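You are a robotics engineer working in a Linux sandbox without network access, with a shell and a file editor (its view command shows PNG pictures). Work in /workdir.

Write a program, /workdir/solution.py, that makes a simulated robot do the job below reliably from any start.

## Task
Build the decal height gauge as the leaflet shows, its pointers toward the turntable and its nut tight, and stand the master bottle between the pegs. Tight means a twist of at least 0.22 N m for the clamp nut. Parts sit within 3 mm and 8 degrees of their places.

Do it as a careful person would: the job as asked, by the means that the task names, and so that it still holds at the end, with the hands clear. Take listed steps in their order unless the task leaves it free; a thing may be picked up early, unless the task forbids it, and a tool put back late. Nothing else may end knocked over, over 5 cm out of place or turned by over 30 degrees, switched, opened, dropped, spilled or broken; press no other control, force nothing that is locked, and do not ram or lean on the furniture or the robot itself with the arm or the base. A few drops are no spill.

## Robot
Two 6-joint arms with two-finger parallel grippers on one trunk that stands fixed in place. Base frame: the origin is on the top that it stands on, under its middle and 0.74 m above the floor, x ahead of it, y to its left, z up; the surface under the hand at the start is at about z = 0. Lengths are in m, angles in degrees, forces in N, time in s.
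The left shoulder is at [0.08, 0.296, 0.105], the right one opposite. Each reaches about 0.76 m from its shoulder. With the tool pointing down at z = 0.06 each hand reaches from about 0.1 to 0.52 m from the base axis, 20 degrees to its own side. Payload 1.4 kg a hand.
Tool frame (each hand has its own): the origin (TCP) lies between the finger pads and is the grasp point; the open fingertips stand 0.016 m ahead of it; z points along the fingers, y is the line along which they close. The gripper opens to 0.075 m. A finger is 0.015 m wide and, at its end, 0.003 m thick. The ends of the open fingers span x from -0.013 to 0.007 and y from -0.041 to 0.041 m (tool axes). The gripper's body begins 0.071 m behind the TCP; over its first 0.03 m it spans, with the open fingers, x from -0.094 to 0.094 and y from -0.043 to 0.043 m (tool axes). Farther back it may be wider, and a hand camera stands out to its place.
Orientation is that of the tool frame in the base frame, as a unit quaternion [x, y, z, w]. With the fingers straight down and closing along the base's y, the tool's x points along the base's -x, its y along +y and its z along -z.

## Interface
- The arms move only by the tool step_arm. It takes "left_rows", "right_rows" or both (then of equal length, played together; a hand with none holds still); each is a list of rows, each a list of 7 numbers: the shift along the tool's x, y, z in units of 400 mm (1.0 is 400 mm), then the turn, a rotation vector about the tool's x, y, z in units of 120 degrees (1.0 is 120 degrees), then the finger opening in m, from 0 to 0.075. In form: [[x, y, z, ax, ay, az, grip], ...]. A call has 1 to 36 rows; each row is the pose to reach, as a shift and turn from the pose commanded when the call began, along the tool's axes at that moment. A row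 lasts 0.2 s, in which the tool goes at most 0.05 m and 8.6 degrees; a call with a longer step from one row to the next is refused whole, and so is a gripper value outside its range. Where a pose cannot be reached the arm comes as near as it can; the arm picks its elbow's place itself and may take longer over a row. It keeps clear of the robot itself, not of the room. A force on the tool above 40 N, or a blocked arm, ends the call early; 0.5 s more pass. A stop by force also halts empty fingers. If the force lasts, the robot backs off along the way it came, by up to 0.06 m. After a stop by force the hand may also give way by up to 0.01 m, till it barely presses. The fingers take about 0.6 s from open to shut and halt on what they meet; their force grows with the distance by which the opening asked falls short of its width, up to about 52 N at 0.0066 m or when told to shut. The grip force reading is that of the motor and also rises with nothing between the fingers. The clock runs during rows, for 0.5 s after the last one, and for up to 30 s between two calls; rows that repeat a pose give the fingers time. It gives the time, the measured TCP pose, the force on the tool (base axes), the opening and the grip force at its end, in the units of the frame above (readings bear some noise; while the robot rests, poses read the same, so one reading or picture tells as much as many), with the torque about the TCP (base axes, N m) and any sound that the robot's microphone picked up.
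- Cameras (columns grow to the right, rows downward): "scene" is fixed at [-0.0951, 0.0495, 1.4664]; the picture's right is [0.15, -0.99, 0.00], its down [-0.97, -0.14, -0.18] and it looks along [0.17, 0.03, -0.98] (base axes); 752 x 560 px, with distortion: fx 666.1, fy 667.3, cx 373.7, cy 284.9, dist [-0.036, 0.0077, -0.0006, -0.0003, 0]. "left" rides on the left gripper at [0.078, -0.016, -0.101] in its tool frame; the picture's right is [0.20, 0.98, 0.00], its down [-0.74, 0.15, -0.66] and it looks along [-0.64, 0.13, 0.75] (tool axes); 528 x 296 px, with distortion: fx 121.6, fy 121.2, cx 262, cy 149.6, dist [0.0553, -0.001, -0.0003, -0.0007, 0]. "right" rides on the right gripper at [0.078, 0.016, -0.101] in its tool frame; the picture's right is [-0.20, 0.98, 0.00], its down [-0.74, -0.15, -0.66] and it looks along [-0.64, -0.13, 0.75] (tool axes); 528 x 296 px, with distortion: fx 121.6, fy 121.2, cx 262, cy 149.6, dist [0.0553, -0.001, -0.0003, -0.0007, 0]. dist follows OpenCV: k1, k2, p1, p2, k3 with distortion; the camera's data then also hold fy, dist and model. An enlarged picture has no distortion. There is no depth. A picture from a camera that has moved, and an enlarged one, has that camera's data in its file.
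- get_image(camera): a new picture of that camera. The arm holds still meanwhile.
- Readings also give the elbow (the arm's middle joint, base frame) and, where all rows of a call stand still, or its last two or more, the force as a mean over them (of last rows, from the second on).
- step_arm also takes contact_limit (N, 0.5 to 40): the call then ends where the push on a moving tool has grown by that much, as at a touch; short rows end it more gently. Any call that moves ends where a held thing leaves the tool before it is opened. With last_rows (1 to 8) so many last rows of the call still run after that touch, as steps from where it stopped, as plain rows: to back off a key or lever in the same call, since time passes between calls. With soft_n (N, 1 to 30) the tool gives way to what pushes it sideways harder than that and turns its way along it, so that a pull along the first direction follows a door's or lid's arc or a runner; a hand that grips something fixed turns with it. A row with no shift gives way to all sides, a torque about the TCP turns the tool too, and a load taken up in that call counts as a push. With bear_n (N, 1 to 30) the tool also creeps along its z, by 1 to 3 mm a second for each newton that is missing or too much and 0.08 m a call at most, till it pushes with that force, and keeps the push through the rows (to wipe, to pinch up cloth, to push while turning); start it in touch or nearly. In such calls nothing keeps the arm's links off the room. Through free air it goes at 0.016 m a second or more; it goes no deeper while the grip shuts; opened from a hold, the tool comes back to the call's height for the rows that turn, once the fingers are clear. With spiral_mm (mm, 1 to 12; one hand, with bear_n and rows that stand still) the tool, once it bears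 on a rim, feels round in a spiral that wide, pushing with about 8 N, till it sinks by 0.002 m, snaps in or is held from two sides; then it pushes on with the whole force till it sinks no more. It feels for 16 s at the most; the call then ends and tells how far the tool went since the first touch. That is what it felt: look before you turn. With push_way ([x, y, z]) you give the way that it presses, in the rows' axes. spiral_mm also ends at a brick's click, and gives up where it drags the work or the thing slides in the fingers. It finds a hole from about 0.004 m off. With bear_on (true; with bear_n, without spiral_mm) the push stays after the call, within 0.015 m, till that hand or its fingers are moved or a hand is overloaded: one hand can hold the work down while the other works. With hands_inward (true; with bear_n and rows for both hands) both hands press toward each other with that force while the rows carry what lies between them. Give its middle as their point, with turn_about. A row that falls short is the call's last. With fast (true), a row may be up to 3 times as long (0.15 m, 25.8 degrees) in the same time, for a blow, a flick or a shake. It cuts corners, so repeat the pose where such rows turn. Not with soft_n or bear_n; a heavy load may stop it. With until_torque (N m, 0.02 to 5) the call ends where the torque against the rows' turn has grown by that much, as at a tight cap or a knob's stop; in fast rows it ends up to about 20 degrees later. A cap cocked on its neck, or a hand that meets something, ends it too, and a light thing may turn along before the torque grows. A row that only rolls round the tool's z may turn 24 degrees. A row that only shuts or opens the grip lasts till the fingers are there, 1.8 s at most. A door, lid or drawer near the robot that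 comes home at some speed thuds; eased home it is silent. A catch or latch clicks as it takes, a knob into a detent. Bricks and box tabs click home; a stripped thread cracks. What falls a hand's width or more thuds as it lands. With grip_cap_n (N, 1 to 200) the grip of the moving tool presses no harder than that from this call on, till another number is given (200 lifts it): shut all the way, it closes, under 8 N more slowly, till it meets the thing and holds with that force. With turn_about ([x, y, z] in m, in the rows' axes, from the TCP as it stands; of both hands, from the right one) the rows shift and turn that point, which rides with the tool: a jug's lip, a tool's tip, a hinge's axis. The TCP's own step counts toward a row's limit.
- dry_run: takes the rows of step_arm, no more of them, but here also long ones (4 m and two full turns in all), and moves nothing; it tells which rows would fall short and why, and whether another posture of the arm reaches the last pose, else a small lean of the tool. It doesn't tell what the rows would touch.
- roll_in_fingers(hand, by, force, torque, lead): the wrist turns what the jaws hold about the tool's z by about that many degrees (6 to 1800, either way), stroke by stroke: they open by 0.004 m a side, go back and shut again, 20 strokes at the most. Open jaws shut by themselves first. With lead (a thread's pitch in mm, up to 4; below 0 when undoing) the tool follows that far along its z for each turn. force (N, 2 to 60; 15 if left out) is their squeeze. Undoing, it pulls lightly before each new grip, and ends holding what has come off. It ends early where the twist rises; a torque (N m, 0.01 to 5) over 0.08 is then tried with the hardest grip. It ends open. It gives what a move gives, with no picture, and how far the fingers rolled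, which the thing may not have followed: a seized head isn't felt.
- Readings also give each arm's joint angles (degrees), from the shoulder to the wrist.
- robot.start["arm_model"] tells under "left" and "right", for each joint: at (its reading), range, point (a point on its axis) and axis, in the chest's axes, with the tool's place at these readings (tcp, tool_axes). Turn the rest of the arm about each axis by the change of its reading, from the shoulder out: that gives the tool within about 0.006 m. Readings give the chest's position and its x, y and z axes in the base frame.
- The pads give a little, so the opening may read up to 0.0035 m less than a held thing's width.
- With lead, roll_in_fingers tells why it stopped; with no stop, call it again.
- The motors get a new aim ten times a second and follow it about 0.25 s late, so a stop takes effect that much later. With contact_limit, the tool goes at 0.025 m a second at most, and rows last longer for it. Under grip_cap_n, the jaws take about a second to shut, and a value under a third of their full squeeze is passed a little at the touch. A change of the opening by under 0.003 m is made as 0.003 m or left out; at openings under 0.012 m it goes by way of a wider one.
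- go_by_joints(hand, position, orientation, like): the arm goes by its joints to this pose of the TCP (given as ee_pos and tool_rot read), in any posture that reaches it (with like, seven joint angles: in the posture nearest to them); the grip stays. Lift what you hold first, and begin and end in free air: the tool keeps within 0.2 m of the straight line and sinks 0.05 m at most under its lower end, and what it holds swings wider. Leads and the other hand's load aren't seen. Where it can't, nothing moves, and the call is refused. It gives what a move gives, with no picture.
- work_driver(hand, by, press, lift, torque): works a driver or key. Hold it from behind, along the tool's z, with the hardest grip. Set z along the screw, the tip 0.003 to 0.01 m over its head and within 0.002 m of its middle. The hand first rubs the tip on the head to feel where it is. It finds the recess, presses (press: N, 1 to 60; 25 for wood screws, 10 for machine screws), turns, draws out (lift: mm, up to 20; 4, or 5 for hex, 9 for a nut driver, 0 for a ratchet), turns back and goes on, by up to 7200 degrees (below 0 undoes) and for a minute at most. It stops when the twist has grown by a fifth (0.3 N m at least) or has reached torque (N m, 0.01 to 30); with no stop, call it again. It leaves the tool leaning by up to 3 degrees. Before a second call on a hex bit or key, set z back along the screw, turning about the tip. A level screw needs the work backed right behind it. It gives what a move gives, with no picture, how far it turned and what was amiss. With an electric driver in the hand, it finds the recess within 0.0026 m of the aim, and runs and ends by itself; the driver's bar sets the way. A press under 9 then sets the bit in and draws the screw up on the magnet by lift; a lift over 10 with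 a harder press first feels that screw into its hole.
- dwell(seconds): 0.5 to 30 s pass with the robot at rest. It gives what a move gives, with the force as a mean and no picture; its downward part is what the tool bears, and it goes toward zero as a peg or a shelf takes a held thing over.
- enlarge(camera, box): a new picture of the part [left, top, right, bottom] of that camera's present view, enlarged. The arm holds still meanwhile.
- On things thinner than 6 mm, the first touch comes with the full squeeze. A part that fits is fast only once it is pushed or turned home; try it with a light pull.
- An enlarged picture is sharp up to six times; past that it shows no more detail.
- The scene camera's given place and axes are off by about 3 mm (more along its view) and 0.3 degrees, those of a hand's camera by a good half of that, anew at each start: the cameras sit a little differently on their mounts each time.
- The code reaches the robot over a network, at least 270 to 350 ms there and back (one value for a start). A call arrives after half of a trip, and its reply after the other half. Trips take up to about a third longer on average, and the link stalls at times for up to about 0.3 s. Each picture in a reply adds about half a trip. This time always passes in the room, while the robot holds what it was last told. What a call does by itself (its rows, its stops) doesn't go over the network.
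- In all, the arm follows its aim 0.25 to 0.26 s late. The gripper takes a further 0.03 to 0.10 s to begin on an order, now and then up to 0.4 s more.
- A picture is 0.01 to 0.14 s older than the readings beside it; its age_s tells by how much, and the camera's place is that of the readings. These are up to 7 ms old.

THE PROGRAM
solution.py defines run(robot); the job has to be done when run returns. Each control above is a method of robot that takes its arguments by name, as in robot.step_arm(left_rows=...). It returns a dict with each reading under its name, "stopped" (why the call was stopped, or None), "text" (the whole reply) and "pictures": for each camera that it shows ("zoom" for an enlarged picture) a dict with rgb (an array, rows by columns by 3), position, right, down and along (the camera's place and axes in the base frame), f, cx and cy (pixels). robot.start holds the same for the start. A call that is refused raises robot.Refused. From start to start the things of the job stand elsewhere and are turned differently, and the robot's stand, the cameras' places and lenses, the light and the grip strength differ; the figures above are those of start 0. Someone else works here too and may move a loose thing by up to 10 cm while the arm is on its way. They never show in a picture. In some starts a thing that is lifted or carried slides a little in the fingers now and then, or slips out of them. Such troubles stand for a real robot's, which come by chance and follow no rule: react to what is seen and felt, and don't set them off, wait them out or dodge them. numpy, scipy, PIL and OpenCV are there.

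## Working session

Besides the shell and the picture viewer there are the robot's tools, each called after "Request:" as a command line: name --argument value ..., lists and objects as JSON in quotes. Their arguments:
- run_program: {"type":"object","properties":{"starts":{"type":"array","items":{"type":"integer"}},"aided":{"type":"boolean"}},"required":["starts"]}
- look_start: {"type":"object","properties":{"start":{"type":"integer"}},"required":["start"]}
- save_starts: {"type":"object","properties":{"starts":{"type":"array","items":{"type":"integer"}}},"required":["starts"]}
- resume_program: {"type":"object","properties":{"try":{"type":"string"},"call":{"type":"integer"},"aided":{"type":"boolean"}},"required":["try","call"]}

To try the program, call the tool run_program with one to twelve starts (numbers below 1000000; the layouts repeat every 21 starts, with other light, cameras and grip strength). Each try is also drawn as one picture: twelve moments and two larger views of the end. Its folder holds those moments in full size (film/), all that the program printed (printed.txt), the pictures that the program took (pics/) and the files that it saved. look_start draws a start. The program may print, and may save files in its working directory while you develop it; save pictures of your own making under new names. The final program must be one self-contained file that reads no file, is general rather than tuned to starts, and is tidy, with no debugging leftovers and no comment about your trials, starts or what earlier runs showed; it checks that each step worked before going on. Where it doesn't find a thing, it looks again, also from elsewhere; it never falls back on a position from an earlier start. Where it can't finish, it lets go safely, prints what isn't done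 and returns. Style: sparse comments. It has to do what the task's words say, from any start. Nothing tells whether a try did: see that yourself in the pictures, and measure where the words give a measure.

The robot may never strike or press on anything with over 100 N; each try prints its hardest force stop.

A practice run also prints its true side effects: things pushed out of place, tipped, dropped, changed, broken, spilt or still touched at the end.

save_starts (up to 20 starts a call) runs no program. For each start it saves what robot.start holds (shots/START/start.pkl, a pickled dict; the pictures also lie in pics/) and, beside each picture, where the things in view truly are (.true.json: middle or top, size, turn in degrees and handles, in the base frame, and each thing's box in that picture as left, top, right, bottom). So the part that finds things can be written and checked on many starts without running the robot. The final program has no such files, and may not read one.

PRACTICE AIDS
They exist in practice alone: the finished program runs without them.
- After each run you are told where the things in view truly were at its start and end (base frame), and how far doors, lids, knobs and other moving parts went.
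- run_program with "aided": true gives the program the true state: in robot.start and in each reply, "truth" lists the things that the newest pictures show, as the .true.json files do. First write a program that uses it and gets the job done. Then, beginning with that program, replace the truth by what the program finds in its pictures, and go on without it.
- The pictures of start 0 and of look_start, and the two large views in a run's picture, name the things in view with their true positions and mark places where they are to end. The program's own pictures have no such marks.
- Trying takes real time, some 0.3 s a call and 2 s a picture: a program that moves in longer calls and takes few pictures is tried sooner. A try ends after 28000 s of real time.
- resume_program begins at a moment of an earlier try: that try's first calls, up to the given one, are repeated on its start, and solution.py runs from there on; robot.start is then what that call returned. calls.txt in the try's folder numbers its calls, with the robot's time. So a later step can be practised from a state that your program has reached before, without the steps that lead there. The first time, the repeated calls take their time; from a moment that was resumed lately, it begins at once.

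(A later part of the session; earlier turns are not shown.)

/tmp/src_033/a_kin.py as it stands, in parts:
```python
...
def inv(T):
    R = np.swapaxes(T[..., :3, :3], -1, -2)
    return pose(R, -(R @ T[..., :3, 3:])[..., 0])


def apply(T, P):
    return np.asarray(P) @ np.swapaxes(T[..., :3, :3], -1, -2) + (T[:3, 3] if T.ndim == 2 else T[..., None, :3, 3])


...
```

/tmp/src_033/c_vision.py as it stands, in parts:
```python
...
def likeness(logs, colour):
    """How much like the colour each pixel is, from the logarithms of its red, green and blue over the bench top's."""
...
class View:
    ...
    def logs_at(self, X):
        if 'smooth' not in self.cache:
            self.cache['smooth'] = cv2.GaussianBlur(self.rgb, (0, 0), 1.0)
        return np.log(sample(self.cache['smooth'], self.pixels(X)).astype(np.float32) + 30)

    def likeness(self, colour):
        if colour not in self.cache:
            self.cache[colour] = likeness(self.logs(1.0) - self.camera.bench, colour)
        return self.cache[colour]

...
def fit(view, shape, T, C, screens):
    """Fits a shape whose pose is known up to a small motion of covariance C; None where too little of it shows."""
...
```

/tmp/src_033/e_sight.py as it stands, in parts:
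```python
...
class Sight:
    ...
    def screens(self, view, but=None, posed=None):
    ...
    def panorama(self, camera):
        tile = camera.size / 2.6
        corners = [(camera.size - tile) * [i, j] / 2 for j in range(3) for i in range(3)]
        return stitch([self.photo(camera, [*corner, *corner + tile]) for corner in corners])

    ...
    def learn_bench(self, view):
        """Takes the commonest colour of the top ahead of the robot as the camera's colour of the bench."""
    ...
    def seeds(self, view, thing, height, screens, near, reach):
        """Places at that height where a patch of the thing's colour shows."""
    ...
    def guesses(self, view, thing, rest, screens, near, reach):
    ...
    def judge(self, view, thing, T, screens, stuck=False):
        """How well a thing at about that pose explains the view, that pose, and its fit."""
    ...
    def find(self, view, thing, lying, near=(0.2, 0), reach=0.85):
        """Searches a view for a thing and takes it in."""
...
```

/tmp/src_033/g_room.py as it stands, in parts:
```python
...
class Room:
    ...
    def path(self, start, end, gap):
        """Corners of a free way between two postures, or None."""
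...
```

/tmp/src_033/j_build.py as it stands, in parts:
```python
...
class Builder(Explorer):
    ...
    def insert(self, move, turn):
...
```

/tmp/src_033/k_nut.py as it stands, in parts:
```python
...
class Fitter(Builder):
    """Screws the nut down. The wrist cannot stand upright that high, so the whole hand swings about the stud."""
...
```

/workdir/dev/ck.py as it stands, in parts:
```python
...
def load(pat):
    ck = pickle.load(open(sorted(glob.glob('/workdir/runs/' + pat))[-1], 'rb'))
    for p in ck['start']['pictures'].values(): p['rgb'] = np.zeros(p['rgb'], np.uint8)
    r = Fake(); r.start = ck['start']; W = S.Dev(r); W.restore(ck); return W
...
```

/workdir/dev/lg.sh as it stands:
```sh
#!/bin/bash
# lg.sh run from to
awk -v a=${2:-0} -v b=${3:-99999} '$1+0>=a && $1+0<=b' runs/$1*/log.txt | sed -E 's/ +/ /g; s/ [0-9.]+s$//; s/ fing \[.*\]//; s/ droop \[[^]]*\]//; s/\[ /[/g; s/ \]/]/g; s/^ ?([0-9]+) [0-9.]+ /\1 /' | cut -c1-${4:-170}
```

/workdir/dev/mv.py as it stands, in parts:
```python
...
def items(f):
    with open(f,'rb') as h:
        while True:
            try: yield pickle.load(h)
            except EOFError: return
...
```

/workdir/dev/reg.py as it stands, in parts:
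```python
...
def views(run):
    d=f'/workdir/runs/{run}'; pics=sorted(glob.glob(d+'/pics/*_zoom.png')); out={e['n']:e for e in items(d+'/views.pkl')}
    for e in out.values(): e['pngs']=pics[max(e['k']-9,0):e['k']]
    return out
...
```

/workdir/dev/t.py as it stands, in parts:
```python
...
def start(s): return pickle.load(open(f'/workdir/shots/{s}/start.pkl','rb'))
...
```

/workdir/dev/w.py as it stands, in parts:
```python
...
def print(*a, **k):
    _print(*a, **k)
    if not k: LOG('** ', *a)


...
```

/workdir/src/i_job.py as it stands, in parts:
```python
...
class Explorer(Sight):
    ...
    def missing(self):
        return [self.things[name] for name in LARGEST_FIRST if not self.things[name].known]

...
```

View /workdir/runs/033_start1043/ov/0009.jpg

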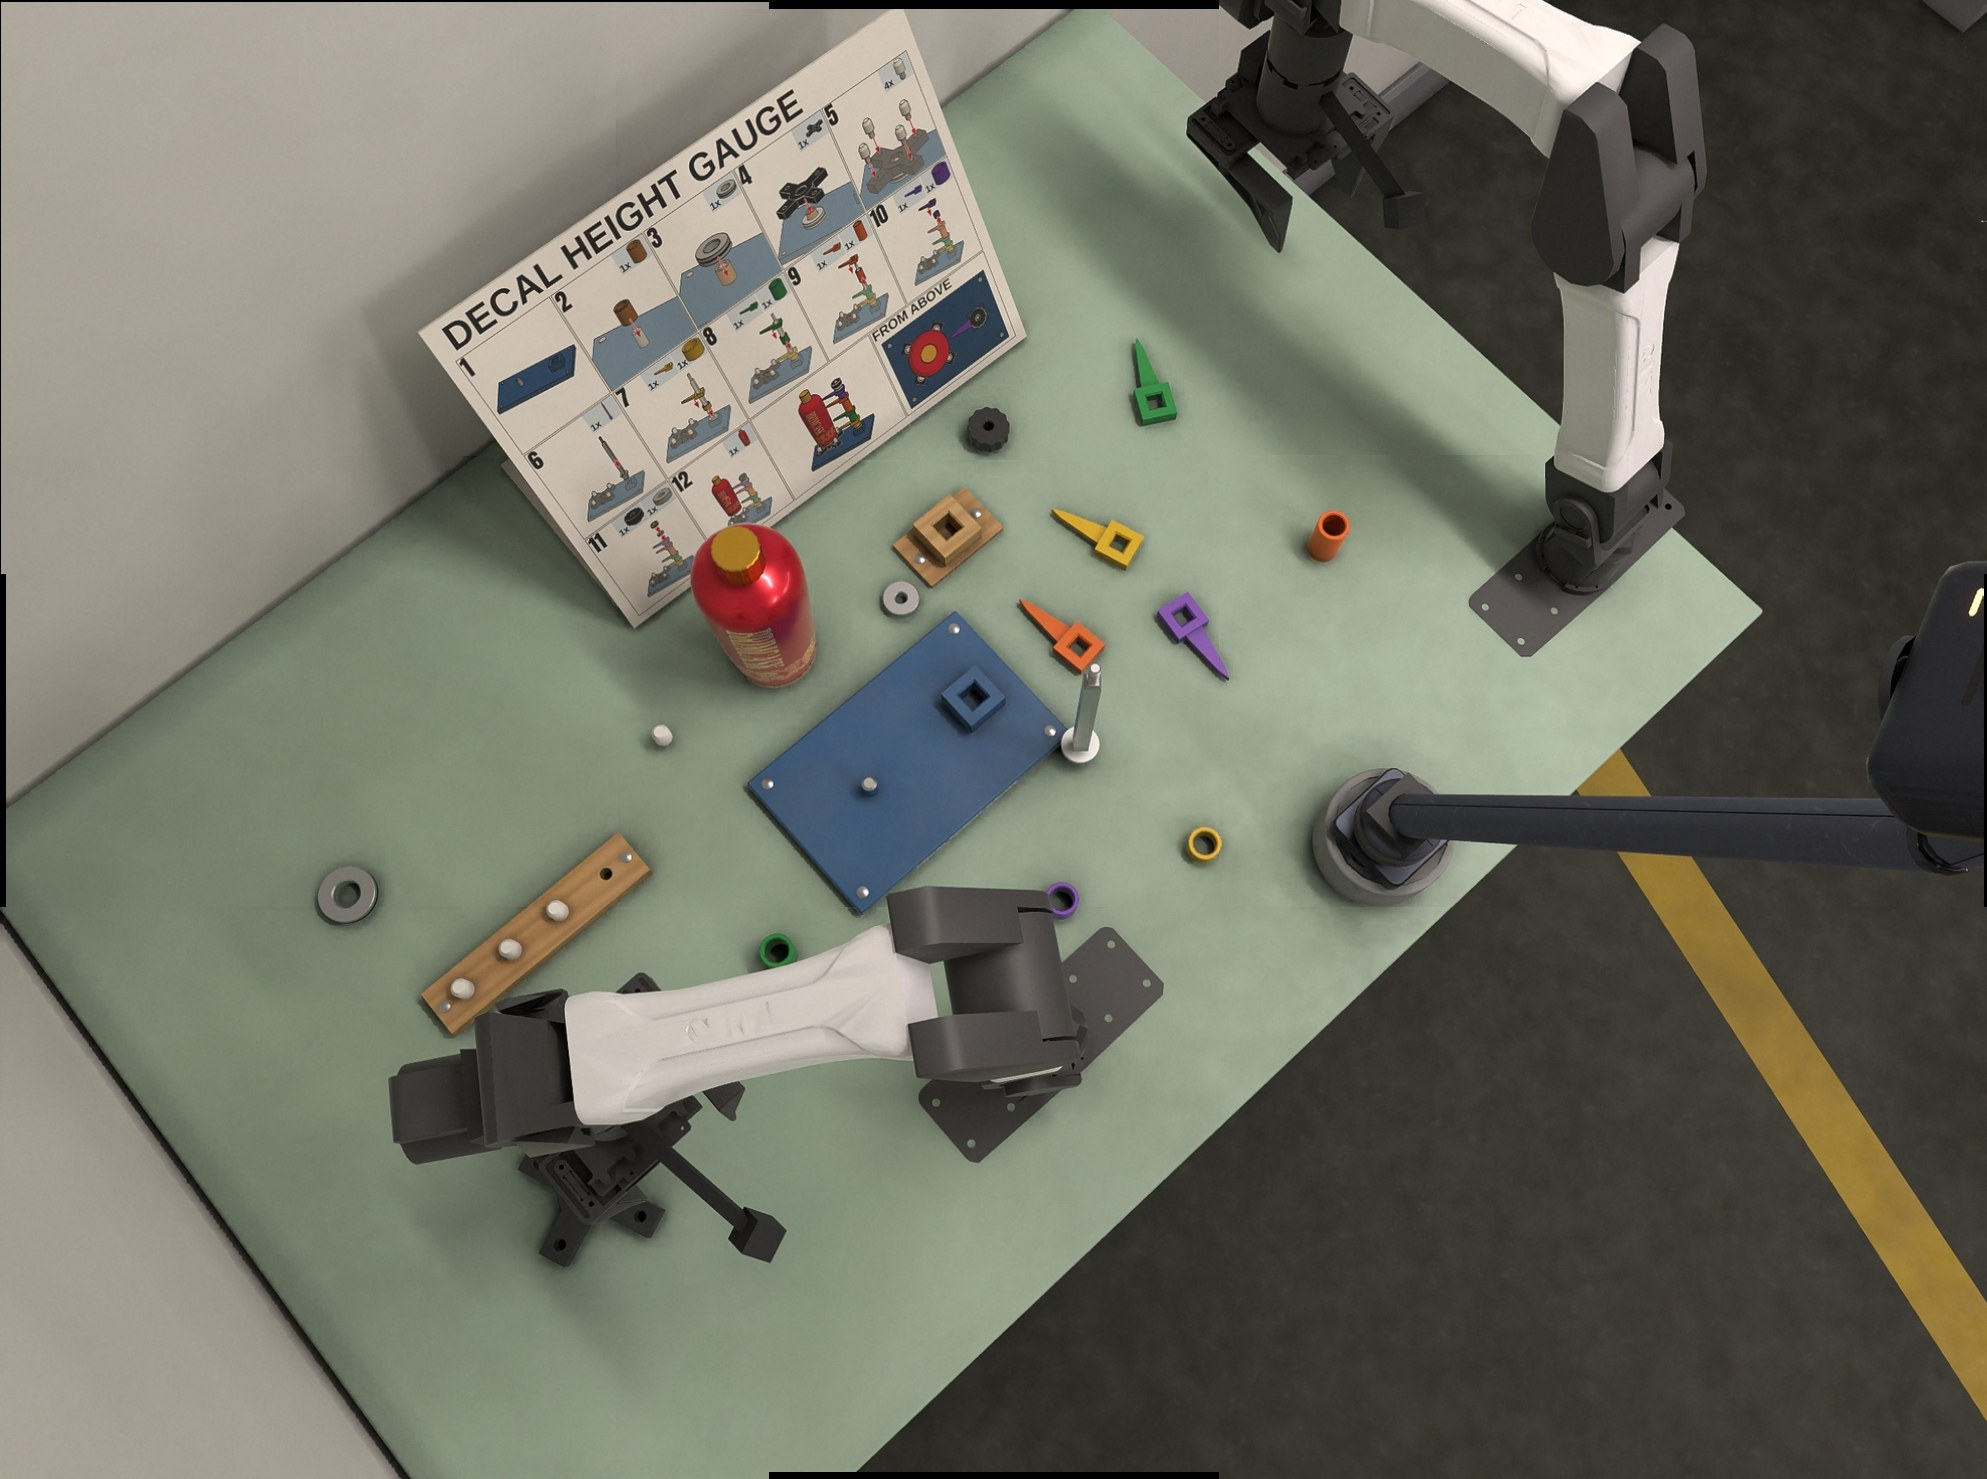

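```bash
cd /workdir; ls dev; ls runs/033_start1043/pics | head -30; sed -n 1,341p src/c_vision.py
```

```text
aa.py
an7.py
bias.py
blk.py
bundle.py
cal.py
ck.py
colours.pkl
colours.py
data.py
dbg.py
det.py
e1.py
e2.py
e3.py
e4.py
e5.py
e6.py
e7.py
e8.py
fing.py
hs.py
kin.py
lag.py
lf.py
lg.sh
meas.py
mesh.py
mont.py
mv.py
near.py
plan.py
probe.py
probe2.py
probe3.py
probe4.py
ref.py
reg.py
reg2.py
reg3.py
rv.py
shapes.py
slide.py
t.py
top.py
tr.py
true.pkl
vis.py
w.py
x0.py
x1.py
yaw.py
000_left.json
000_left.png
000_right.json
000_right.png
000_scene.json
000_scene.png
001_zoom.json
001_zoom.png
002_zoom.json
002_zoom.png
003_zoom.json
003_zoom.png
004_zoom.json
004_zoom.png
005_zoom.json
005_zoom.png
006_zoom.json
006_zoom.png
007_zoom.json
007_zoom.png
008_zoom.json
008_zoom.png
009_zoom.json
009_zoom.png
015_zoom.json
015_zoom.png
017_zoom.json
017_zoom.png
018_zoom.json
018_zoom.png
from b_shapes import *
# ---
# Pictures, and fitting shapes to what they show. Here a shape's pose T is given in the camera's frame.

def sample(image, uv):
    uv = np.asarray(uv, np.float32)
    values = cv2.remap(image, uv.reshape(len(uv), -1, 2), None, cv2.INTER_LINEAR, borderMode=cv2.BORDER_REPLICATE)
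    return values.reshape(uv.shape[:-1] + image.shape[2:])


def hidden(X, shape, T):
    """Which of the points lie behind the shape."""
    out = np.zeros(len(X), bool)
    middle, depth = apply(T, shape.middle), norm(X)
    along = X @ middle / depth
    near = np.flatnonzero((middle @ middle - along ** 2 < shape.radius ** 2) & (along - shape.radius < depth))
    if len(near):
        V = apply(T, shape.triangles)
        sides = np.cross(V, np.roll(V, -1, 1))
        normal = sides.sum(1)
        offset = (normal * V[:, 0]).sum(1)
        front = offset < 0
        P = X[near] * (1 - 0.6 * MM / depth[near, None])
        hit = P @ normal[front].T < offset[front]
        for k in range(3):
            hit &= P @ sides[front, k].T <= 0
        out[near] = hit.any(1)
    return out


class Screens:
    """All that may stand between the camera and a shape: other shapes and balls."""

    def __init__(self, shapes, centres, radii):
        apart = norm(centres) > radii + 0.02  # A camera looks out of what it is mounted on.
        self.shapes, self.centres, self.radii = shapes, centres[apart], radii[apart]
        self.middles = np.array([apply(T, shape.middle) for shape, T in shapes]).reshape(-1, 3)
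        self.sizes = np.array([shape.radius for shape, T in shapes])

    @staticmethod
    def crossed(X, centres, radii):
        depth = norm(X)[:, None]
        along = np.clip(X @ centres.T / depth, 0, depth)
        return np.square(centres).sum(1) - 2 * along * (X @ centres.T / depth) + along ** 2 < radii ** 2

    def hide(self, X):
        out = self.crossed(X, self.centres, self.radii).any(1)
        for k in np.flatnonzero(self.crossed(X, self.middles, self.sizes).any(0)):
            out[~out] = hidden(X[~out], *self.shapes[k])
        return out


# Hue (degrees, or None for a grey), least and most saturation, least and most shade; all against the bench top.
COLOURS = {'blue': (133, 0.2, 0.6, -1, 0.3), 'wood': (305, 0.22, 0.45, -0.6, 0.2), 'red': (358, 0.35, 2, -1.4, 0.2),
           'bronze': (299, 0.26, 0.7, -1.2, -0.25), 'yellow': (283, 0.4, 2, -0.9, 0.4), 'orange': (322, 0.42, 2, -1.1, 0.3),
           'green': (216, 0.38, 2, -1.2, 0.1), 'purple': (63, 0.28, 2, -1.1, 0.3),
           'white': (None, 0, 0.085, -0.45, 1), 'steel': (None, 0, 0.075, -0.6, 0.6), 'black': (None, 0, 0.09, -2, -0.5)}


def within(value, low, high, soft):
    return np.clip(np.minimum(value - low, high - value) / soft + 1, 0, 1)


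def likeness(logs, colour):
    """How much like the colour each pixel is, from the logarithms of its red, green and blue over the bench top's."""
    red, blue = (logs[..., k] - logs[..., 1] - 0.09 for k in (0, 2))
    hue, *limits = COLOURS[colour]
    like = within(np.hypot(red, blue), *limits[:2], 0.1 if hue else 0.03) * within(logs.mean(-1), *limits[2:], 0.15)
    if hue:
        like *= within(wrap(np.arctan2(blue, red) / DEG - hue, 360), -9, 9, 8)
    return like.astype(np.float32)


class View:
    """A picture without distortion."""

    def __init__(self, camera, rgb, f, centre):
        self.camera, self.rgb, self.f, self.centre = camera, rgb, float(f), np.array(centre, float)
        self.size = np.array(rgb.shape[1::-1])
        self.cache = {}

    def pixels(self, X):
        return X[..., :2] / np.maximum(X[..., 2:], MM) * self.f + self.centre

    def rays(self, uv):
        return np.concatenate([(uv - self.centre) / self.f, np.ones(uv.shape[:-1] + (1,))], -1)

    def shows(self, X):
        uv = self.pixels(X)
        return ((uv > 2) & (uv < self.size - 3)).all(-1) & (X[..., 2] > 0.01)

    def part(self, X, radius, most=1000):
        """The part that shows all within the radius of a point, made smaller if over so many pixels wide."""
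        uv = self.pixels(X + radius * np.vstack([np.eye(3), -np.eye(3)]))
        low = np.clip(uv.min(0) - 8, 0, self.size - 16).astype(int)
        high = np.clip(uv.max(0) + 8, low + 16, self.size).astype(int)
        part = View(self.camera, self.rgb[low[1]:high[1], low[0]:high[0]], self.f, self.centre - low)
        return part.shrunk(math.ceil((high - low).max() / most))

    def shrunk(self, k):
        if k <= 1:
            return self
        rgb = cv2.resize(self.rgb, None, fx=1 / k, fy=1 / k, interpolation=cv2.INTER_AREA)
        return View(self.camera, rgb, self.f / k, (self.centre + 0.5) / k - 0.5)

    def logs(self, blur):
        return np.log(cv2.GaussianBlur(self.rgb.astype(np.float32), (0, 0), blur) + 30)

    def logs_at(self, X):
        if 'smooth' not in self.cache:
            self.cache['smooth'] = cv2.GaussianBlur(self.rgb, (0, 0), 1.0)
        return np.log(sample(self.cache['smooth'], self.pixels(X)).astype(np.float32) + 30)

    def likeness(self, colour):
        if colour not in self.cache:
            self.cache[colour] = likeness(self.logs(1.0) - self.camera.bench, colour)
        return self.cache[colour]

    def slopes(self, blur):
        if blur not in self.cache:
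            image = self.logs(blur)
            self.cache[blur] = [cv2.Sobel(image, cv2.CV_32F, *d, scale=blur / 8) for d in ((1, 0), (0, 1))]
        return self.cache[blur]

    def edge_maps(self):
        """For each of twelve directions, how clearly an edge runs across it at each pixel."""
        if 'edges' not in self.cache:
            gx, gy = self.slopes(1.5)
            xx, xy, yy = (cv2.transform(a * b, np.ones((1, 3))) for a, b in ((gx, gx), (gx, gy), (gy, gy)))
            self.cache['edges'] = []
            for a in np.arange(12) * math.pi / 12:
                c, s = math.cos(a), math.sin(a)
                across = np.maximum(c * c * xx + 2 * c * s * xy + s * s * yy, 0)
                g = np.maximum(np.sqrt(across) - 1.5 * np.sqrt(np.maximum(xx + yy - across, 0)), 0)
                self.cache['edges'].append(g / (g + 0.05))
        return self.cache['edges']

    def edge_offsets(self, uv, normal, reach):
        """For each point the offset along its normal to the likeliest edge, and how clear that edge is."""
        blur = 0.8 if reach < 3.5 else 1.5
        step = max(0.5, blur / 2)
        t = np.arange(-int(reach / step) - 2, int(reach / step) + 3) * step
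        gx, gy = (sample(g, uv[:, None] + t[:, None] * normal[:, None]) for g in self.slopes(blur))
        nx, ny = normal.T[:, :, None, None]
        g = np.maximum(norm(gx * nx + gy * ny) - norm(gx * ny - gy * nx), 0)
        before, mid, after = g[:, :-2], g[:, 1:-1], g[:, 2:]
        clear = mid ** 2 / (mid ** 2 + 0.03 ** 2) * ((mid >= before) & (mid > after))
        best = (clear * np.exp(-0.5 * (t[1:-1] / (0.6 * reach)) ** 2)).argmax(1)
        k = np.arange(len(uv)), best
        bend = np.minimum(before[k] - 2 * mid[k] + after[k], -1e-9)
        return t[1:-1][best] + step * np.clip(0.5 * (before[k] - after[k]) / bend, -1, 1), clear[k]

    def shift_scores(self, uv, normal, weight, reach):
        """The mean edge strength under the points for every shift of them by up to so many pixels."""
        bins = np.round(np.arctan2(normal[:, 1], normal[:, 0]) / (math.pi / 12)).astype(int) % 12
        return shifted_mean([self.edge_maps()[k] for k in bins], uv, weight, reach)


def stitch(views):
    """Joins views of one camera from one place."""
    f = max(view.f for view in views)
    corners = np.array([[-view.centre, view.size - 1 - view.centre] / np.array(view.f / f) for view in views])
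    low = corners[:, 0].min(0)
    rgb = np.zeros((*(corners[:, 1].max(0) - low).astype(int)[::-1], 3), np.uint8)
    for view, (corner, _) in zip(views, corners):
        cv2.warpAffine(view.rgb, np.c_[np.eye(2) * f / view.f, corner - low], rgb.shape[1::-1], rgb, cv2.INTER_LINEAR,
                       cv2.BORDER_TRANSPARENT)
    return View(views[0].camera, rgb, f, -low)


def shifted_mean(maps, uv, weight, reach):
    total = np.zeros((2 * reach + 1, 2 * reach + 1), np.float32)
    for image, (u, v), w in zip(maps, np.round(uv).astype(int).tolist(), weight.tolist()):
        u0, v0 = max(u - reach, 0), max(v - reach, 0)
        patch = image[v0:max(v + reach + 1, 0), u0:max(u + reach + 1, 0)]
        du, dv = u0 - u + reach, v0 - v + reach
        total[dv:dv + patch.shape[0], du:du + patch.shape[1]] += w * patch
    return total / weight.sum()


def facing(shape, T):
    """The points of a shape's skin that face the camera."""
    X = apply(T, shape.skin)
    X = X[(shape.skin_normals @ T[:3, :3].T * X).sum(1) < -0.25 * norm(X)]
    return X[~hidden(X, shape, T)]


class Outline:
    """Points along those edges of a shape that a view should show."""

    def __init__(self, view, shape, T, screens=None):
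        self.view = view
        eye = inv(T)[:3, 3]
        f0, f1 = ((eye - shape.a) * shape.n0).sum(1) > 0, ((eye - shape.a) * shape.n1).sum(1) > 0
        A, B = apply(T, shape.a), apply(T, shape.b)
        rim = f0 != f1
        keep = np.flatnonzero((rim | (f0 & (shape.bend > 0.5))) & (np.maximum(A[:, 2], B[:, 2]) > 0.01))
        ends = np.cumsum(np.minimum(norm(view.pixels(A[keep]) - view.pixels(B[keep])), 1500))
        s = np.arange(1.25, ends[-1] if len(keep) else 0, 2.5)
        i = np.searchsorted(ends, s)
        e = keep[i]
        way = shape.b[e] - shape.a[e]
        P = shape.b[e] - way * ((ends[i] - s) / np.diff(ends, prepend=0)[i])[:, None]
        X = apply(T, P)
        ok = np.flatnonzero(view.shows(X))
        framed = len(ok) / max(len(X), 1)
        ok = ok[::len(ok) // 500 + 1]
        ok = ok[~hidden(X[ok], shape, T)]
        count = len(ok)
        if screens:
            ok = ok[~screens.hide(X[ok])]
        self.share = framed * len(ok) / max(count, 1)
        self.P, self.way = P[ok], way[ok] / norm(way[ok])[:, None]
        self.weight = np.where(rim[e], 1.0, np.where(shape.bend[e] > 1.2, 0.6, 0.3))[ok]

    def project(self, T):
        """The points' pixels, their normals, and how the pixels move with a small motion of the shape."""
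        X = apply(T, self.P)
        uv = self.view.pixels(X)
        G = (T[:2, :3] - (X[:, :2] / X[:, 2:])[..., None] * T[2, :3]) * (self.view.f / X[:, 2, None, None])
        t = (G @ self.way[..., None])[..., 0]
        normal = np.stack([t[:, 1], -t[:, 0]], 1) / (norm(t)[:, None] + 1e-12)
        return uv, normal, np.concatenate([G, np.cross(self.P[:, None], G)], 2)


Fit = namedtuple('Fit', 'motion information pull score share count')
FEW = 16


def rough_fit(outline, T, C):
    """The small motion that lays the outline best on the picture's edges, by trying shifts of it."""
    view = outline.view
    uv, normal, F = outline.project(T)
    mean = F.mean(0)
    warp = (normal[:, None] @ (F - mean))[:, 0]
    values, vectors = np.linalg.eig(C @ warp.T @ warp / len(warp))
    size, way = math.sqrt(max(values.real.max(), 0)), vectors[:, values.real.argmax()].real
    way = way * size / (math.sqrt(np.square(warp @ way).mean()) + 1e-12)
    rest = C - np.outer(way, way)
    shifts = mean @ rest @ mean.T + np.eye(2)
    reach = int(min(3 * math.sqrt(shifts.diagonal().max()) + 1, 90))
    grid = np.stack(np.meshgrid(*[np.arange(-reach, reach + 1)] * 2), -1)
    unlikely = (grid @ np.linalg.inv(shifts) * grid).sum(-1)
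    tries, few = [], slice(None, None, len(uv) // 150 + 1)
    count = min(int(size / 1.2), 6)
    for amount in np.arange(-count, count + 1) * 2.5 / (count + 0.5):
        uv, normal, F = outline.project(T @ twist(way * amount))
        scores = view.shift_scores(uv[few], normal[few], outline.weight[few], reach) - 0.008 * (unlikely + amount ** 2)
        tries.append((scores.max(), amount, tuple(grid.reshape(-1, 2)[scores.argmax()])))
    score, amount, best = max(tries)
    return way * amount + rest @ mean.T @ np.linalg.solve(shifts - 0.9 * np.eye(2), best)


def fit(view, shape, T, C, screens):
    """Fits a shape whose pose is known up to a small motion of covariance C; None where too little of it shows."""
    outline = Outline(view, shape, T, screens)
    if len(outline.P) < FEW:
        return None
    uv, normal, F = outline.project(T)
    doubt = math.sqrt((F @ C * F).sum(2).mean())
    motion = rough_fit(outline, T, C) if doubt > 1.5 else np.zeros(6)
    slack = max(1.2, 0.35 * MM * view.f / norm(apply(T, shape.middle)))
    for k, reach in enumerate((7, 5, 3.4, 2.6, 2.2, 2.2) if doubt > 1.5 else (3.4, 2.6, 2.2)):
        if doubt > 1.5 and k in (0, 3):
            outline = Outline(view, shape, T @ twist(motion), screens)
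            if len(outline.P) < FEW:
                return None
        uv, normal, F = outline.project(T @ twist(motion))
        J = (normal[:, None] @ F)[:, 0]
        offset, clear = view.edge_offsets(uv, normal, max(reach, 1.3 * slack))
        weight = clear * outline.weight * min(1.0, 80 / len(J)) / (0.35 * reach) ** 2
        start = motion
        for scale in (0.5, 0.35, 0.25):
            miss = offset - J @ (motion - start)
            w = weight / (1 + (miss / (scale * reach)) ** 2) ** 2
            H, pull = J.T @ (J * w[:, None]), J.T @ (w * (offset + J @ start))
            motion = C @ np.linalg.solve(np.eye(6) + H @ C, pull)
    score = np.average(clear * (np.abs(miss) < slack), weights=outline.weight)
    return Fit(motion, H, pull, float(score), outline.share, len(J))


def evidence(found, C):
    """The logarithm of how likely a fit is where the motion has covariance C."""
    M = np.eye(6) + found.information @ C
    return (found.pull @ C @ np.linalg.solve(M, found.pull) - np.linalg.slogdet(M)[1]) / 2


class Patches:
    """Bits of several outlines, to find the one motion in the camera's frame that lays them all on the picture's edges."""
    REACH, CELL = 70, 60

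    def __init__(self, view, outlines):
        self.view, self.information = view, np.zeros((6, 6))
        points, maps, owners = [], [], []
        for owner, (outline, T) in enumerate(outlines):
            uv, normal, F = outline.project(T)
            J, cells = (normal[:, None] @ F)[:, 0] @ screw(inv(T)), uv // self.CELL @ [1, 1000]
            for k in (cells == cell for cell in np.unique(cells)):
                worth = min(outline.weight[k].sum() / 5, 6)
                if worth > 1:
                    scores = view.shift_scores(uv[k], normal[k], outline.weight[k], self.REACH)
                    maps.append(worth * np.mean([cv2.dilate(scores, np.ones((n, n))) for n in (3, 5, 11)], 0))
                    points.append(apply(T, outline.P[k]).mean(0))
                    owners.append(owner)
                    self.information += J[k].T @ J[k] * worth / k.sum() / 6 ** 2
        self.X, self.maps, self.owners = np.array(points, np.float32), np.array(maps), np.array(owners)

    def scores(self, motions):
        """For each motion, the score of each patch."""
        X, motions = self.X, motions.astype(np.float32)[..., None, :]
        shifts = self.view.pixels(X + motions[..., :3] + np.cross(motions[..., 3:], X)) - self.view.pixels(X)
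        u, v = np.moveaxis(np.clip(shifts + self.REACH + 0.5, 0, 2 * self.REACH).astype(int), -1, 0)
        return self.maps[np.arange(len(X)), v, u]

    def best(self, C, dice):
        """The best of the motions of covariance C, and its score less its unlikeliness."""
        L, tries = np.linalg.cholesky(C + 1e-10 * np.eye(6)), dice.normal(0, 1.3, (30000, 6))
        for step in (0.5, 0.35, 0.25, 0.18, 0.12, 0.08, 0.05, 0.03, 0):
            totals = self.scores(tries @ L.T).sum(1) - np.square(tries).sum(1) / 2
            kept = tries[np.argsort(-totals)[:150]]
            tries = np.vstack([kept, np.repeat(kept, 25, 0) + dice.normal(0, step, (25 * len(kept), 6))])
        return L @ kept[0], totals.max()


def around(view, shape, T, uv, normal):
    """Pixels just outside a shape's outline."""
    uv = np.concatenate([uv + 3.5 * normal, uv - 3.5 * normal])
    return uv[~hidden(view.rays(uv) * 5, shape, T)]


def slide_fit(view, kind, T, reach):
    """The score of edges and colour together for the best shift of a kind of thing, and that shift in pixels."""
    outline, skin = Outline(view, kind.shape, T), facing(kind.shape, T)
    if len(outline.P) < FEW or not len(skin):
        return 0.0, np.zeros(2)
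    uv, normal, weight = (a[::len(outline.P) // 70 + 1] for a in (*outline.project(T)[:2], outline.weight))
    scores = view.shift_scores(uv, normal, weight, reach)
    for sign, uv in ((0.5, view.pixels(skin[::len(skin) // 24 + 1])), (-0.4, around(view, kind.shape, T, uv, normal))):
        if len(uv):
            scores += sign * shifted_mean([view.likeness(kind.colour)] * len(uv), uv, np.ones(len(uv)), reach)
    return float(scores.max()), np.array(np.unravel_index(scores.argmax(), scores.shape)[::-1]) - reach
```

```bash
cd /workdir/dev; cat det.py | head -50; cat rv.py | head -30; cat ../runs/033_start1043/pics/001_zoom.json; ls ../shots | wc -l; head -12 ../runs/033_start1043/calls.txt | cut -c1-150
```

```text
from t import *
SEARCH=['plate','leaflet','bottle','rack','holder']+STACK[1::2]+STACK[::2]+['bush','cross','nut','bearing','washer']+PEGS+['column']
def survey(s,names=SEARCH):
    W=Sight(types.SimpleNamespace(start=start(s)),ArmModel); l=load(s); V=views_of(W,l); w=stitch(V[:9]); W.learn_bench(w); tr=truth(s); P=plate_of(s)
    tr.update(plate=P,rack=P@shift(0.3055,-0.085),holder=P@shift(-0.15,-0.125),leaflet=P@shift(-0.15,-0.235))
    out=[]; t00=time.time()
    for n in names:
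        t=W.things[n]; t0=time.time()
        sc,T=W.search(w,t,t.kind.rests[:1])
        if sc<0.55 and t.kind.rests[1:]:
            sc,T=max((sc,T),W.search(w,t,t.kind.rests[1:]),key=lambda p:p[0])
        e=''
        if sc>0.3:
            c=[norm(apply(T,t.kind.shape.middle)[:2]-apply(U,t.kind.shape.middle)[:2]) for k,U in tr.items() if k.rstrip(' 1234')==n.rstrip(' 1234')]
            e='?' if not c else '' if min(c)<(0.06 if n=='leaflet' else 0.027) else f'!{min(c)*1000:.0f}'
            if n in ('plate','leaflet') and abs(wrap(yaw_of(T)-yaw_of(P)))>0.1: e+='!yaw'
            if abs(T[2,2])<0.9: e+='L'
        if sc>0.45:
            W.settle(t,T); W.track(w,t)
        out.append(f'{n[:3] if n not in STACK else n[0]+n.split()[1][0]}:{sc*100:.0f}{e}'+(f'({time.time()-t0:.0f}s)' if time.time()-t0>4 else ''))
    print(s,' '.join(out),f'{time.time()-t00:.0f}s',flush=True)
    return W,V,w
if __name__=='__main__':
    for s in [int(a) for a in sys.argv[2:]] or LAY:
        W,V,w=survey(s,SEARCH[:int(sys.argv[1])]); cv2.imwrite(f'/tmp/d{s}.png',overlay(W,w,0.7,False,True))
from t import *
def views(run):
    d=glob.glob(f'/workdir/runs/{run}')[0]; pics=sorted(glob.glob(d+'/pics/*_zoom.png')); out={}
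    with open(d+'/views.pkl','rb') as f:
        while True:
            try: e=pickle.load(f)
            except EOFError: break
            out[e['n']]=e
    off=len(pics)-max(e['k'] for e in out.values()) if min(out)>30 else 0
    for e in out.values(): e['png']=pics[e['k']-1+off]
    return out
def view_of(e): return View(None,cv2.imread(e['png'])[...,::-1].copy(),e['f'],e['centre'])
def draw(e,shapes,s=2,box=None):
    v=view_of(e); im=cv2.resize(np.ascontiguousarray(v.rgb[...,::-1]),None,fx=s,fy=s,interpolation=cv2.INTER_CUBIC); im=(255*(im/255.)**0.7).astype(np.uint8)
    for sh,T in shapes:
        T=inv(e['eye'])@T; o=Outline(v,sh,T)
        for p in v.pixels(apply(T,o.P)): cv2.circle(im,tuple(np.round(((p+0.5)*s-0.5)*16).astype(int).tolist()),10,(0,255,255),-1,cv2.LINE_AA,4)
    if box: im=im[box[1]*s:box[3]*s,box[0]*s:box[2]*s]
    return im
def fing(e):
    T,g=e['arms'][e['cam']=='right']; return [(FINGERS[s],T@shift(y=s*g/2)) for s in (1,-1)]
{"position": [0.0008, 0.4114, 1.1982], "right": [-0.6634, -0.7483, 0.0], "down": [-0.7195, 0.6379, -0.2746], "along": [0.2054, -0.1821, -0.9616], "f": 1522.4, "cx": 966.7, "cy": 736.1, "age_s": 0.117}79
1 0.2 s enlarge
2 0.7 s enlarge
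3 1.3 s enlarge
4 1.8 s enlarge
5 2.3 s enlarge
6 2.9 s enlarge
7 3.4 s enlarge
8 3.9 s enlarge
9 4.4 s enlarge
10 13.0 s step_arm
11 14.0 s go_by_joints
12 16.9 s step_arm
```

```bash
cd /workdir/dev; cat > pan.py <<'E'
"""first scene panorama of a run: W, view = first('033_start1043')"""
import sys, os, glob, pickle, json, types
sys.path.insert(0, '/workdir/src')
import numpy as np, cv2
from k_nut import *
np.set_printoptions(precision=1, suppress=True, linewidth=200)
def pic(path):
    d = json.load(open(path[:-4] + '.json')); d['rgb'] = cv2.imread(path)[..., ::-1].copy(); return d
def first(run):
    d = glob.glob(f'/workdir/runs/{run}')[0]
    ck = pickle.load(open(sorted(glob.glob(d + '/ck_*'))[0], 'rb')); start = ck['start']
    for k, p in start['pictures'].items(): p['rgb'] = cv2.imread(f'{d}/pics/000_{k}.png')[..., ::-1].copy()
    pics = iter(sorted(glob.glob(d + '/pics/*_zoom.png')))
    r = types.SimpleNamespace(start=start, enlarge=lambda **k: {'pictures': {'zoom': pic(next(pics))}})
    W = Fitter(r); view = W.panorama(W.scene); W.learn_bench(view)
    W.truth = pickle.load(open(d + '/views.pkl', 'rb'))['truth']
    return W, view
E
cat > /tmp/a.py <<'E'
from pan import *
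W, v = first('033_start1043')
for t in W.missing():
    if t.name == 'peg 1': break
    print(t.name, W.find(v, t, 0), end='; ')
t = W.things['peg 1']; sc = W.screens(v, t)
print(); print('bench', W.scene.bench)
print(W.seeds(v, t, 0.02, sc, (0.2, 0), 0.85)[:24] * 1000)
g = sorted(W.guesses(v, t, np.eye(4), sc, (0.2, 0), 0.85), key=lambda p: -p[0])
for s, T in g[:14]:
    j = W.judge(v, t, T, sc); print(f'{s:.2f}', T[:3, 3] * 1000, f'{j.score:.2f}', j.fit and f'{j.fit.score:.2f} {j.fit.share:.2f}')
np.set_printoptions(precision=3)
for p in [(0.377, 0.518, 0.025), (0.377, 0.563, 0.025), (0.437, 0.372, 0.022)]:
    X = apply(inv(W.scene.pose), np.array([p])); l = v.logs_at(X[None])[0] - W.scene.bench; print(l, l[0, 0] - l[0, 1] - .09, l[0, 2] - l[0, 1] - .09, likeness(l, 'white'))
E
OMP_NUM_THREADS=1 PYTHONPATH=. python /tmp/a.py
```

```text
Traceback (most recent call last):
  File "/tmp/a.py", line 1, in <module>
    from pan import *
  File "/workdir/dev/pan.py", line 4, in <module>
    import numpy as np, cv2
ModuleNotFoundError: No module named 'cv2'
```

```bash
cd /workdir/dev; echo $PYTHONPATH; OMP_NUM_THREADS=1 PYTHONPATH=.:$PYTHONPATH python /tmp/a.py
```

```text
plate True; leaflet True; bottle True; rack True; holder True; yellow pointer True; green pointer True; orange pointer True; purple pointer True; yellow spacer True; green spacer False; orange spacer True; purple spacer False; bush False; cross False; nut True; bearing True; washer True; 
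bench [5.2 5.2 5.1]
[[ 536.2  851.    20. ]
 [ 341.8  851.    20. ]
 [ 370.6  851.    20. ]
 [ 410.2  851.    20. ]
 [ 568.6  851.    20. ]
 [ 485.8  851.    20. ]
 [ 163.6  849.2   20. ]
 [ 287.8  851.    20. ]
 [ 613.6  851.    20. ]
 [ 311.2  851.    20. ]
 [ 500.2  851.    20. ]
 [ 187.   849.2   20. ]
 [ 205.   851.    20. ]
 [ 215.8  851.    20. ]
 [ 581.2  851.    20. ]
 [ 248.2  851.    20. ]
 [ 439.   851.    20. ]
 [ 435.4  372.2   20. ]
 [ 737.8 -319.    20. ]
 [ 210.4  129.2   20. ]
 [ 244.6   86.    20. ]
 [ 696.4 -365.8   20. ]
 [ 514.6  -43.6   20. ]
 [ 516.4    6.8   20. ]]
1.19 [437.2 371.8   0. ] 0.76 0.76 1.00
0.68 [248.4  81.4   0. ] 0.46 0.46 1.00
0.64 [219.9 131.2   0. ] 0.40 0.40 1.00
0.38 [ 741.6 -311.4    0. ] 0.14 0.14 1.00
0.36 [522.   13.1   0. ] 0.00 None
0.35 [515.3 -44.2   0. ] 0.16 0.18 1.00
0.32 [203.3 853.    0. ] 0.16 0.16 1.00
0.32 [191.3 853.    0. ] 0.18 0.18 1.00
0.31 [622.7 853.3   0. ] 0.21 0.21 1.00
0.31 [ 690.1 -371.2    0. ] 0.15 0.15 1.00
0.31 [224.4 852.7   0. ] 0.15 0.15 1.00
0.30 [167.8 853.    0. ] 0.17 0.17 1.00
0.30 [337.9 852.8   0. ] 0.14 0.14 1.00
0.29 [308.4 852.9   0. ] 0.12 0.12 1.00
[[0.33  0.217 0.28 ]] 0.023211628 -0.02663979 [1.]
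[[0.27  0.159 0.223]] 0.021541744 -0.025605053 [1.]
[[0.33  0.217 0.285]] 0.023211628 -0.022042125 [1.]
```

```bash
cd /workdir; dev/lg.sh 033_start1058 0 99999 150 | grep -E 'found|\*\*|!!|==' | head -50; echo; dev/lg.sh 033_start1058 0 200 200 | grep -v found | head -30
```

```text
9 found plate [190.1 224.2 0.] up 1.0
9 found leaflet [421.6 100. -0.] up 1.0
9 found rack [275.1 529.8 -0.] up 1.0
9 found holder [315.7 73.8 -0.] up 1.0
9 found yellow pointer [151.7 -22.2 0.] up 1.0
9 found green pointer [320.9 -168.9 0.] up 1.0
9 found orange pointer [102.6 62.9 0.] up 1.0
9 found purple pointer [137.7 -87.7 0.] up 1.0
9 found yellow spacer [312.9 157.5 -0.] up 1.0
9 found green spacer [340.4 227.3 0.] up 1.0
9 found orange spacer [373.8 43.8 -0.] up 1.0
9 found purple spacer [210.7 47.9 0.] up 1.0
9 found bush [327.3 428.5 0.] up 1.0
9 found cross [173.5 670.1 -0.] up 1.0
9 found nut [301.5 -21.4 -0.] up 1.0
9 found bearing [109. 498.1 -0.] up 1.0
9 found washer [368.5 -36.6 -0.] up 1.0
9 found peg 1 [275.1 554. 3.] up 1.0
9 found peg 2 [275.1 509. 3.] up 1.0
9 found peg 3 [275. 599.2 3.] up 1.0
9 found peg 4 [275.2 463.9 3.] up 1.0
43 found bottle [355.1 314.2 -0.] up 1.0
270 == bush
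271 found bottle [349.9 311.5 -0.] up 1.0
496 found bottle [292.7 373.1 0.] up 1.0
525 found bush [301.2 99.1 10.] up 0.0
689 ** no hand can take the bush to its seat
779 found column [2.4 183.4 16.3] up -0.1
779 ** no hand can take the bush to its seat
782 ** no hand can take the bush to its seat
785 ** no hand can take the bush to its seat
788 ** no hand can take the bush to its seat
791 ** no hand can take the bush to its seat
794 ** no hand can take the bush to its seat
797 ** no hand can take the bush to its seat
800 ** no hand can take the bush to its seat
803 ** no hand can take the bush to its seat
806 ** no hand can take the bush to its seat
809 ** no hand can take the bush to its seat
812 ** no hand can take the bush to its seat
815 ** no hand can take the bush to its seat
818 ** no hand can take the bush to its seat
818 ** Defeat('the bush could not be fitted')

9 see scene z2.6
22 see scene z2.6 plate 0.79/0.6
23 travel left [-35.9 -19.7 -11.3 69.2 -18.5 -89.2]
32 see left z2.7 plate 0.83/0.9
33 travel left [94.2 5.5 -21.8 46.3 -1.2 -1.1]
34 travel right [68.7 -6.6 5.1 29.6 3.3 68.2]
43 see right z2.7 plate 0.74/1.0
44 travel right [-1.6 3. -24.8 40.4 0.3 -0.5]
45 travel left [28. -13.9 4.3 76.7 24.5 80.1]
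54 see left z2.7 plate 0.66/0.8; bush 0.38/0.7
55 travel left [97.7 16.1 -41.6 72.7 0.1 -0.4]
56 travel right [68.2 1.3 -17.4 66.6 -7.3 -14.6]
65 see right z2.7 plate 0.80/0.9
66 travel right [0.8 -10.7 -25.8 72.9 -1.4 -0.8]
67 travel left [-11.5 11.7 -33.9 16.6 -0.1 -96.5]
68 travel right [5.2 3.2 -25.1 66.4 8.5 -72.1]
77 see scene z2.6 plate 0.77/0.6
86 see left z2.7
95 see right z2.7 plate 0.73/0.9
96 travel left [-81.5 14.2 -24.1 43.7 -9.2 41.3]
97 travel right [4.1 -13.6 -5. 82.6 -29.8 -99.7]
106 see scene z2.6 plate 0.87/0.5; bottle 0.29/1.0
115 see left z2.7
124 see right z2.7 plate 0.72/0.4
126 travel left [65.8 13.6 -42.4 35. -28.9 88.6]
127 travel right [69.2 -20.7 8. 60.9 21.9 70.]
136 see scene z2.6 plate 0.76/0.9
145 see left z2.7
154 see right z2.7 plate 0.73/1.0
155 travel left [107.2 9.8 -10.1 34.1 21.5 79.2]
```

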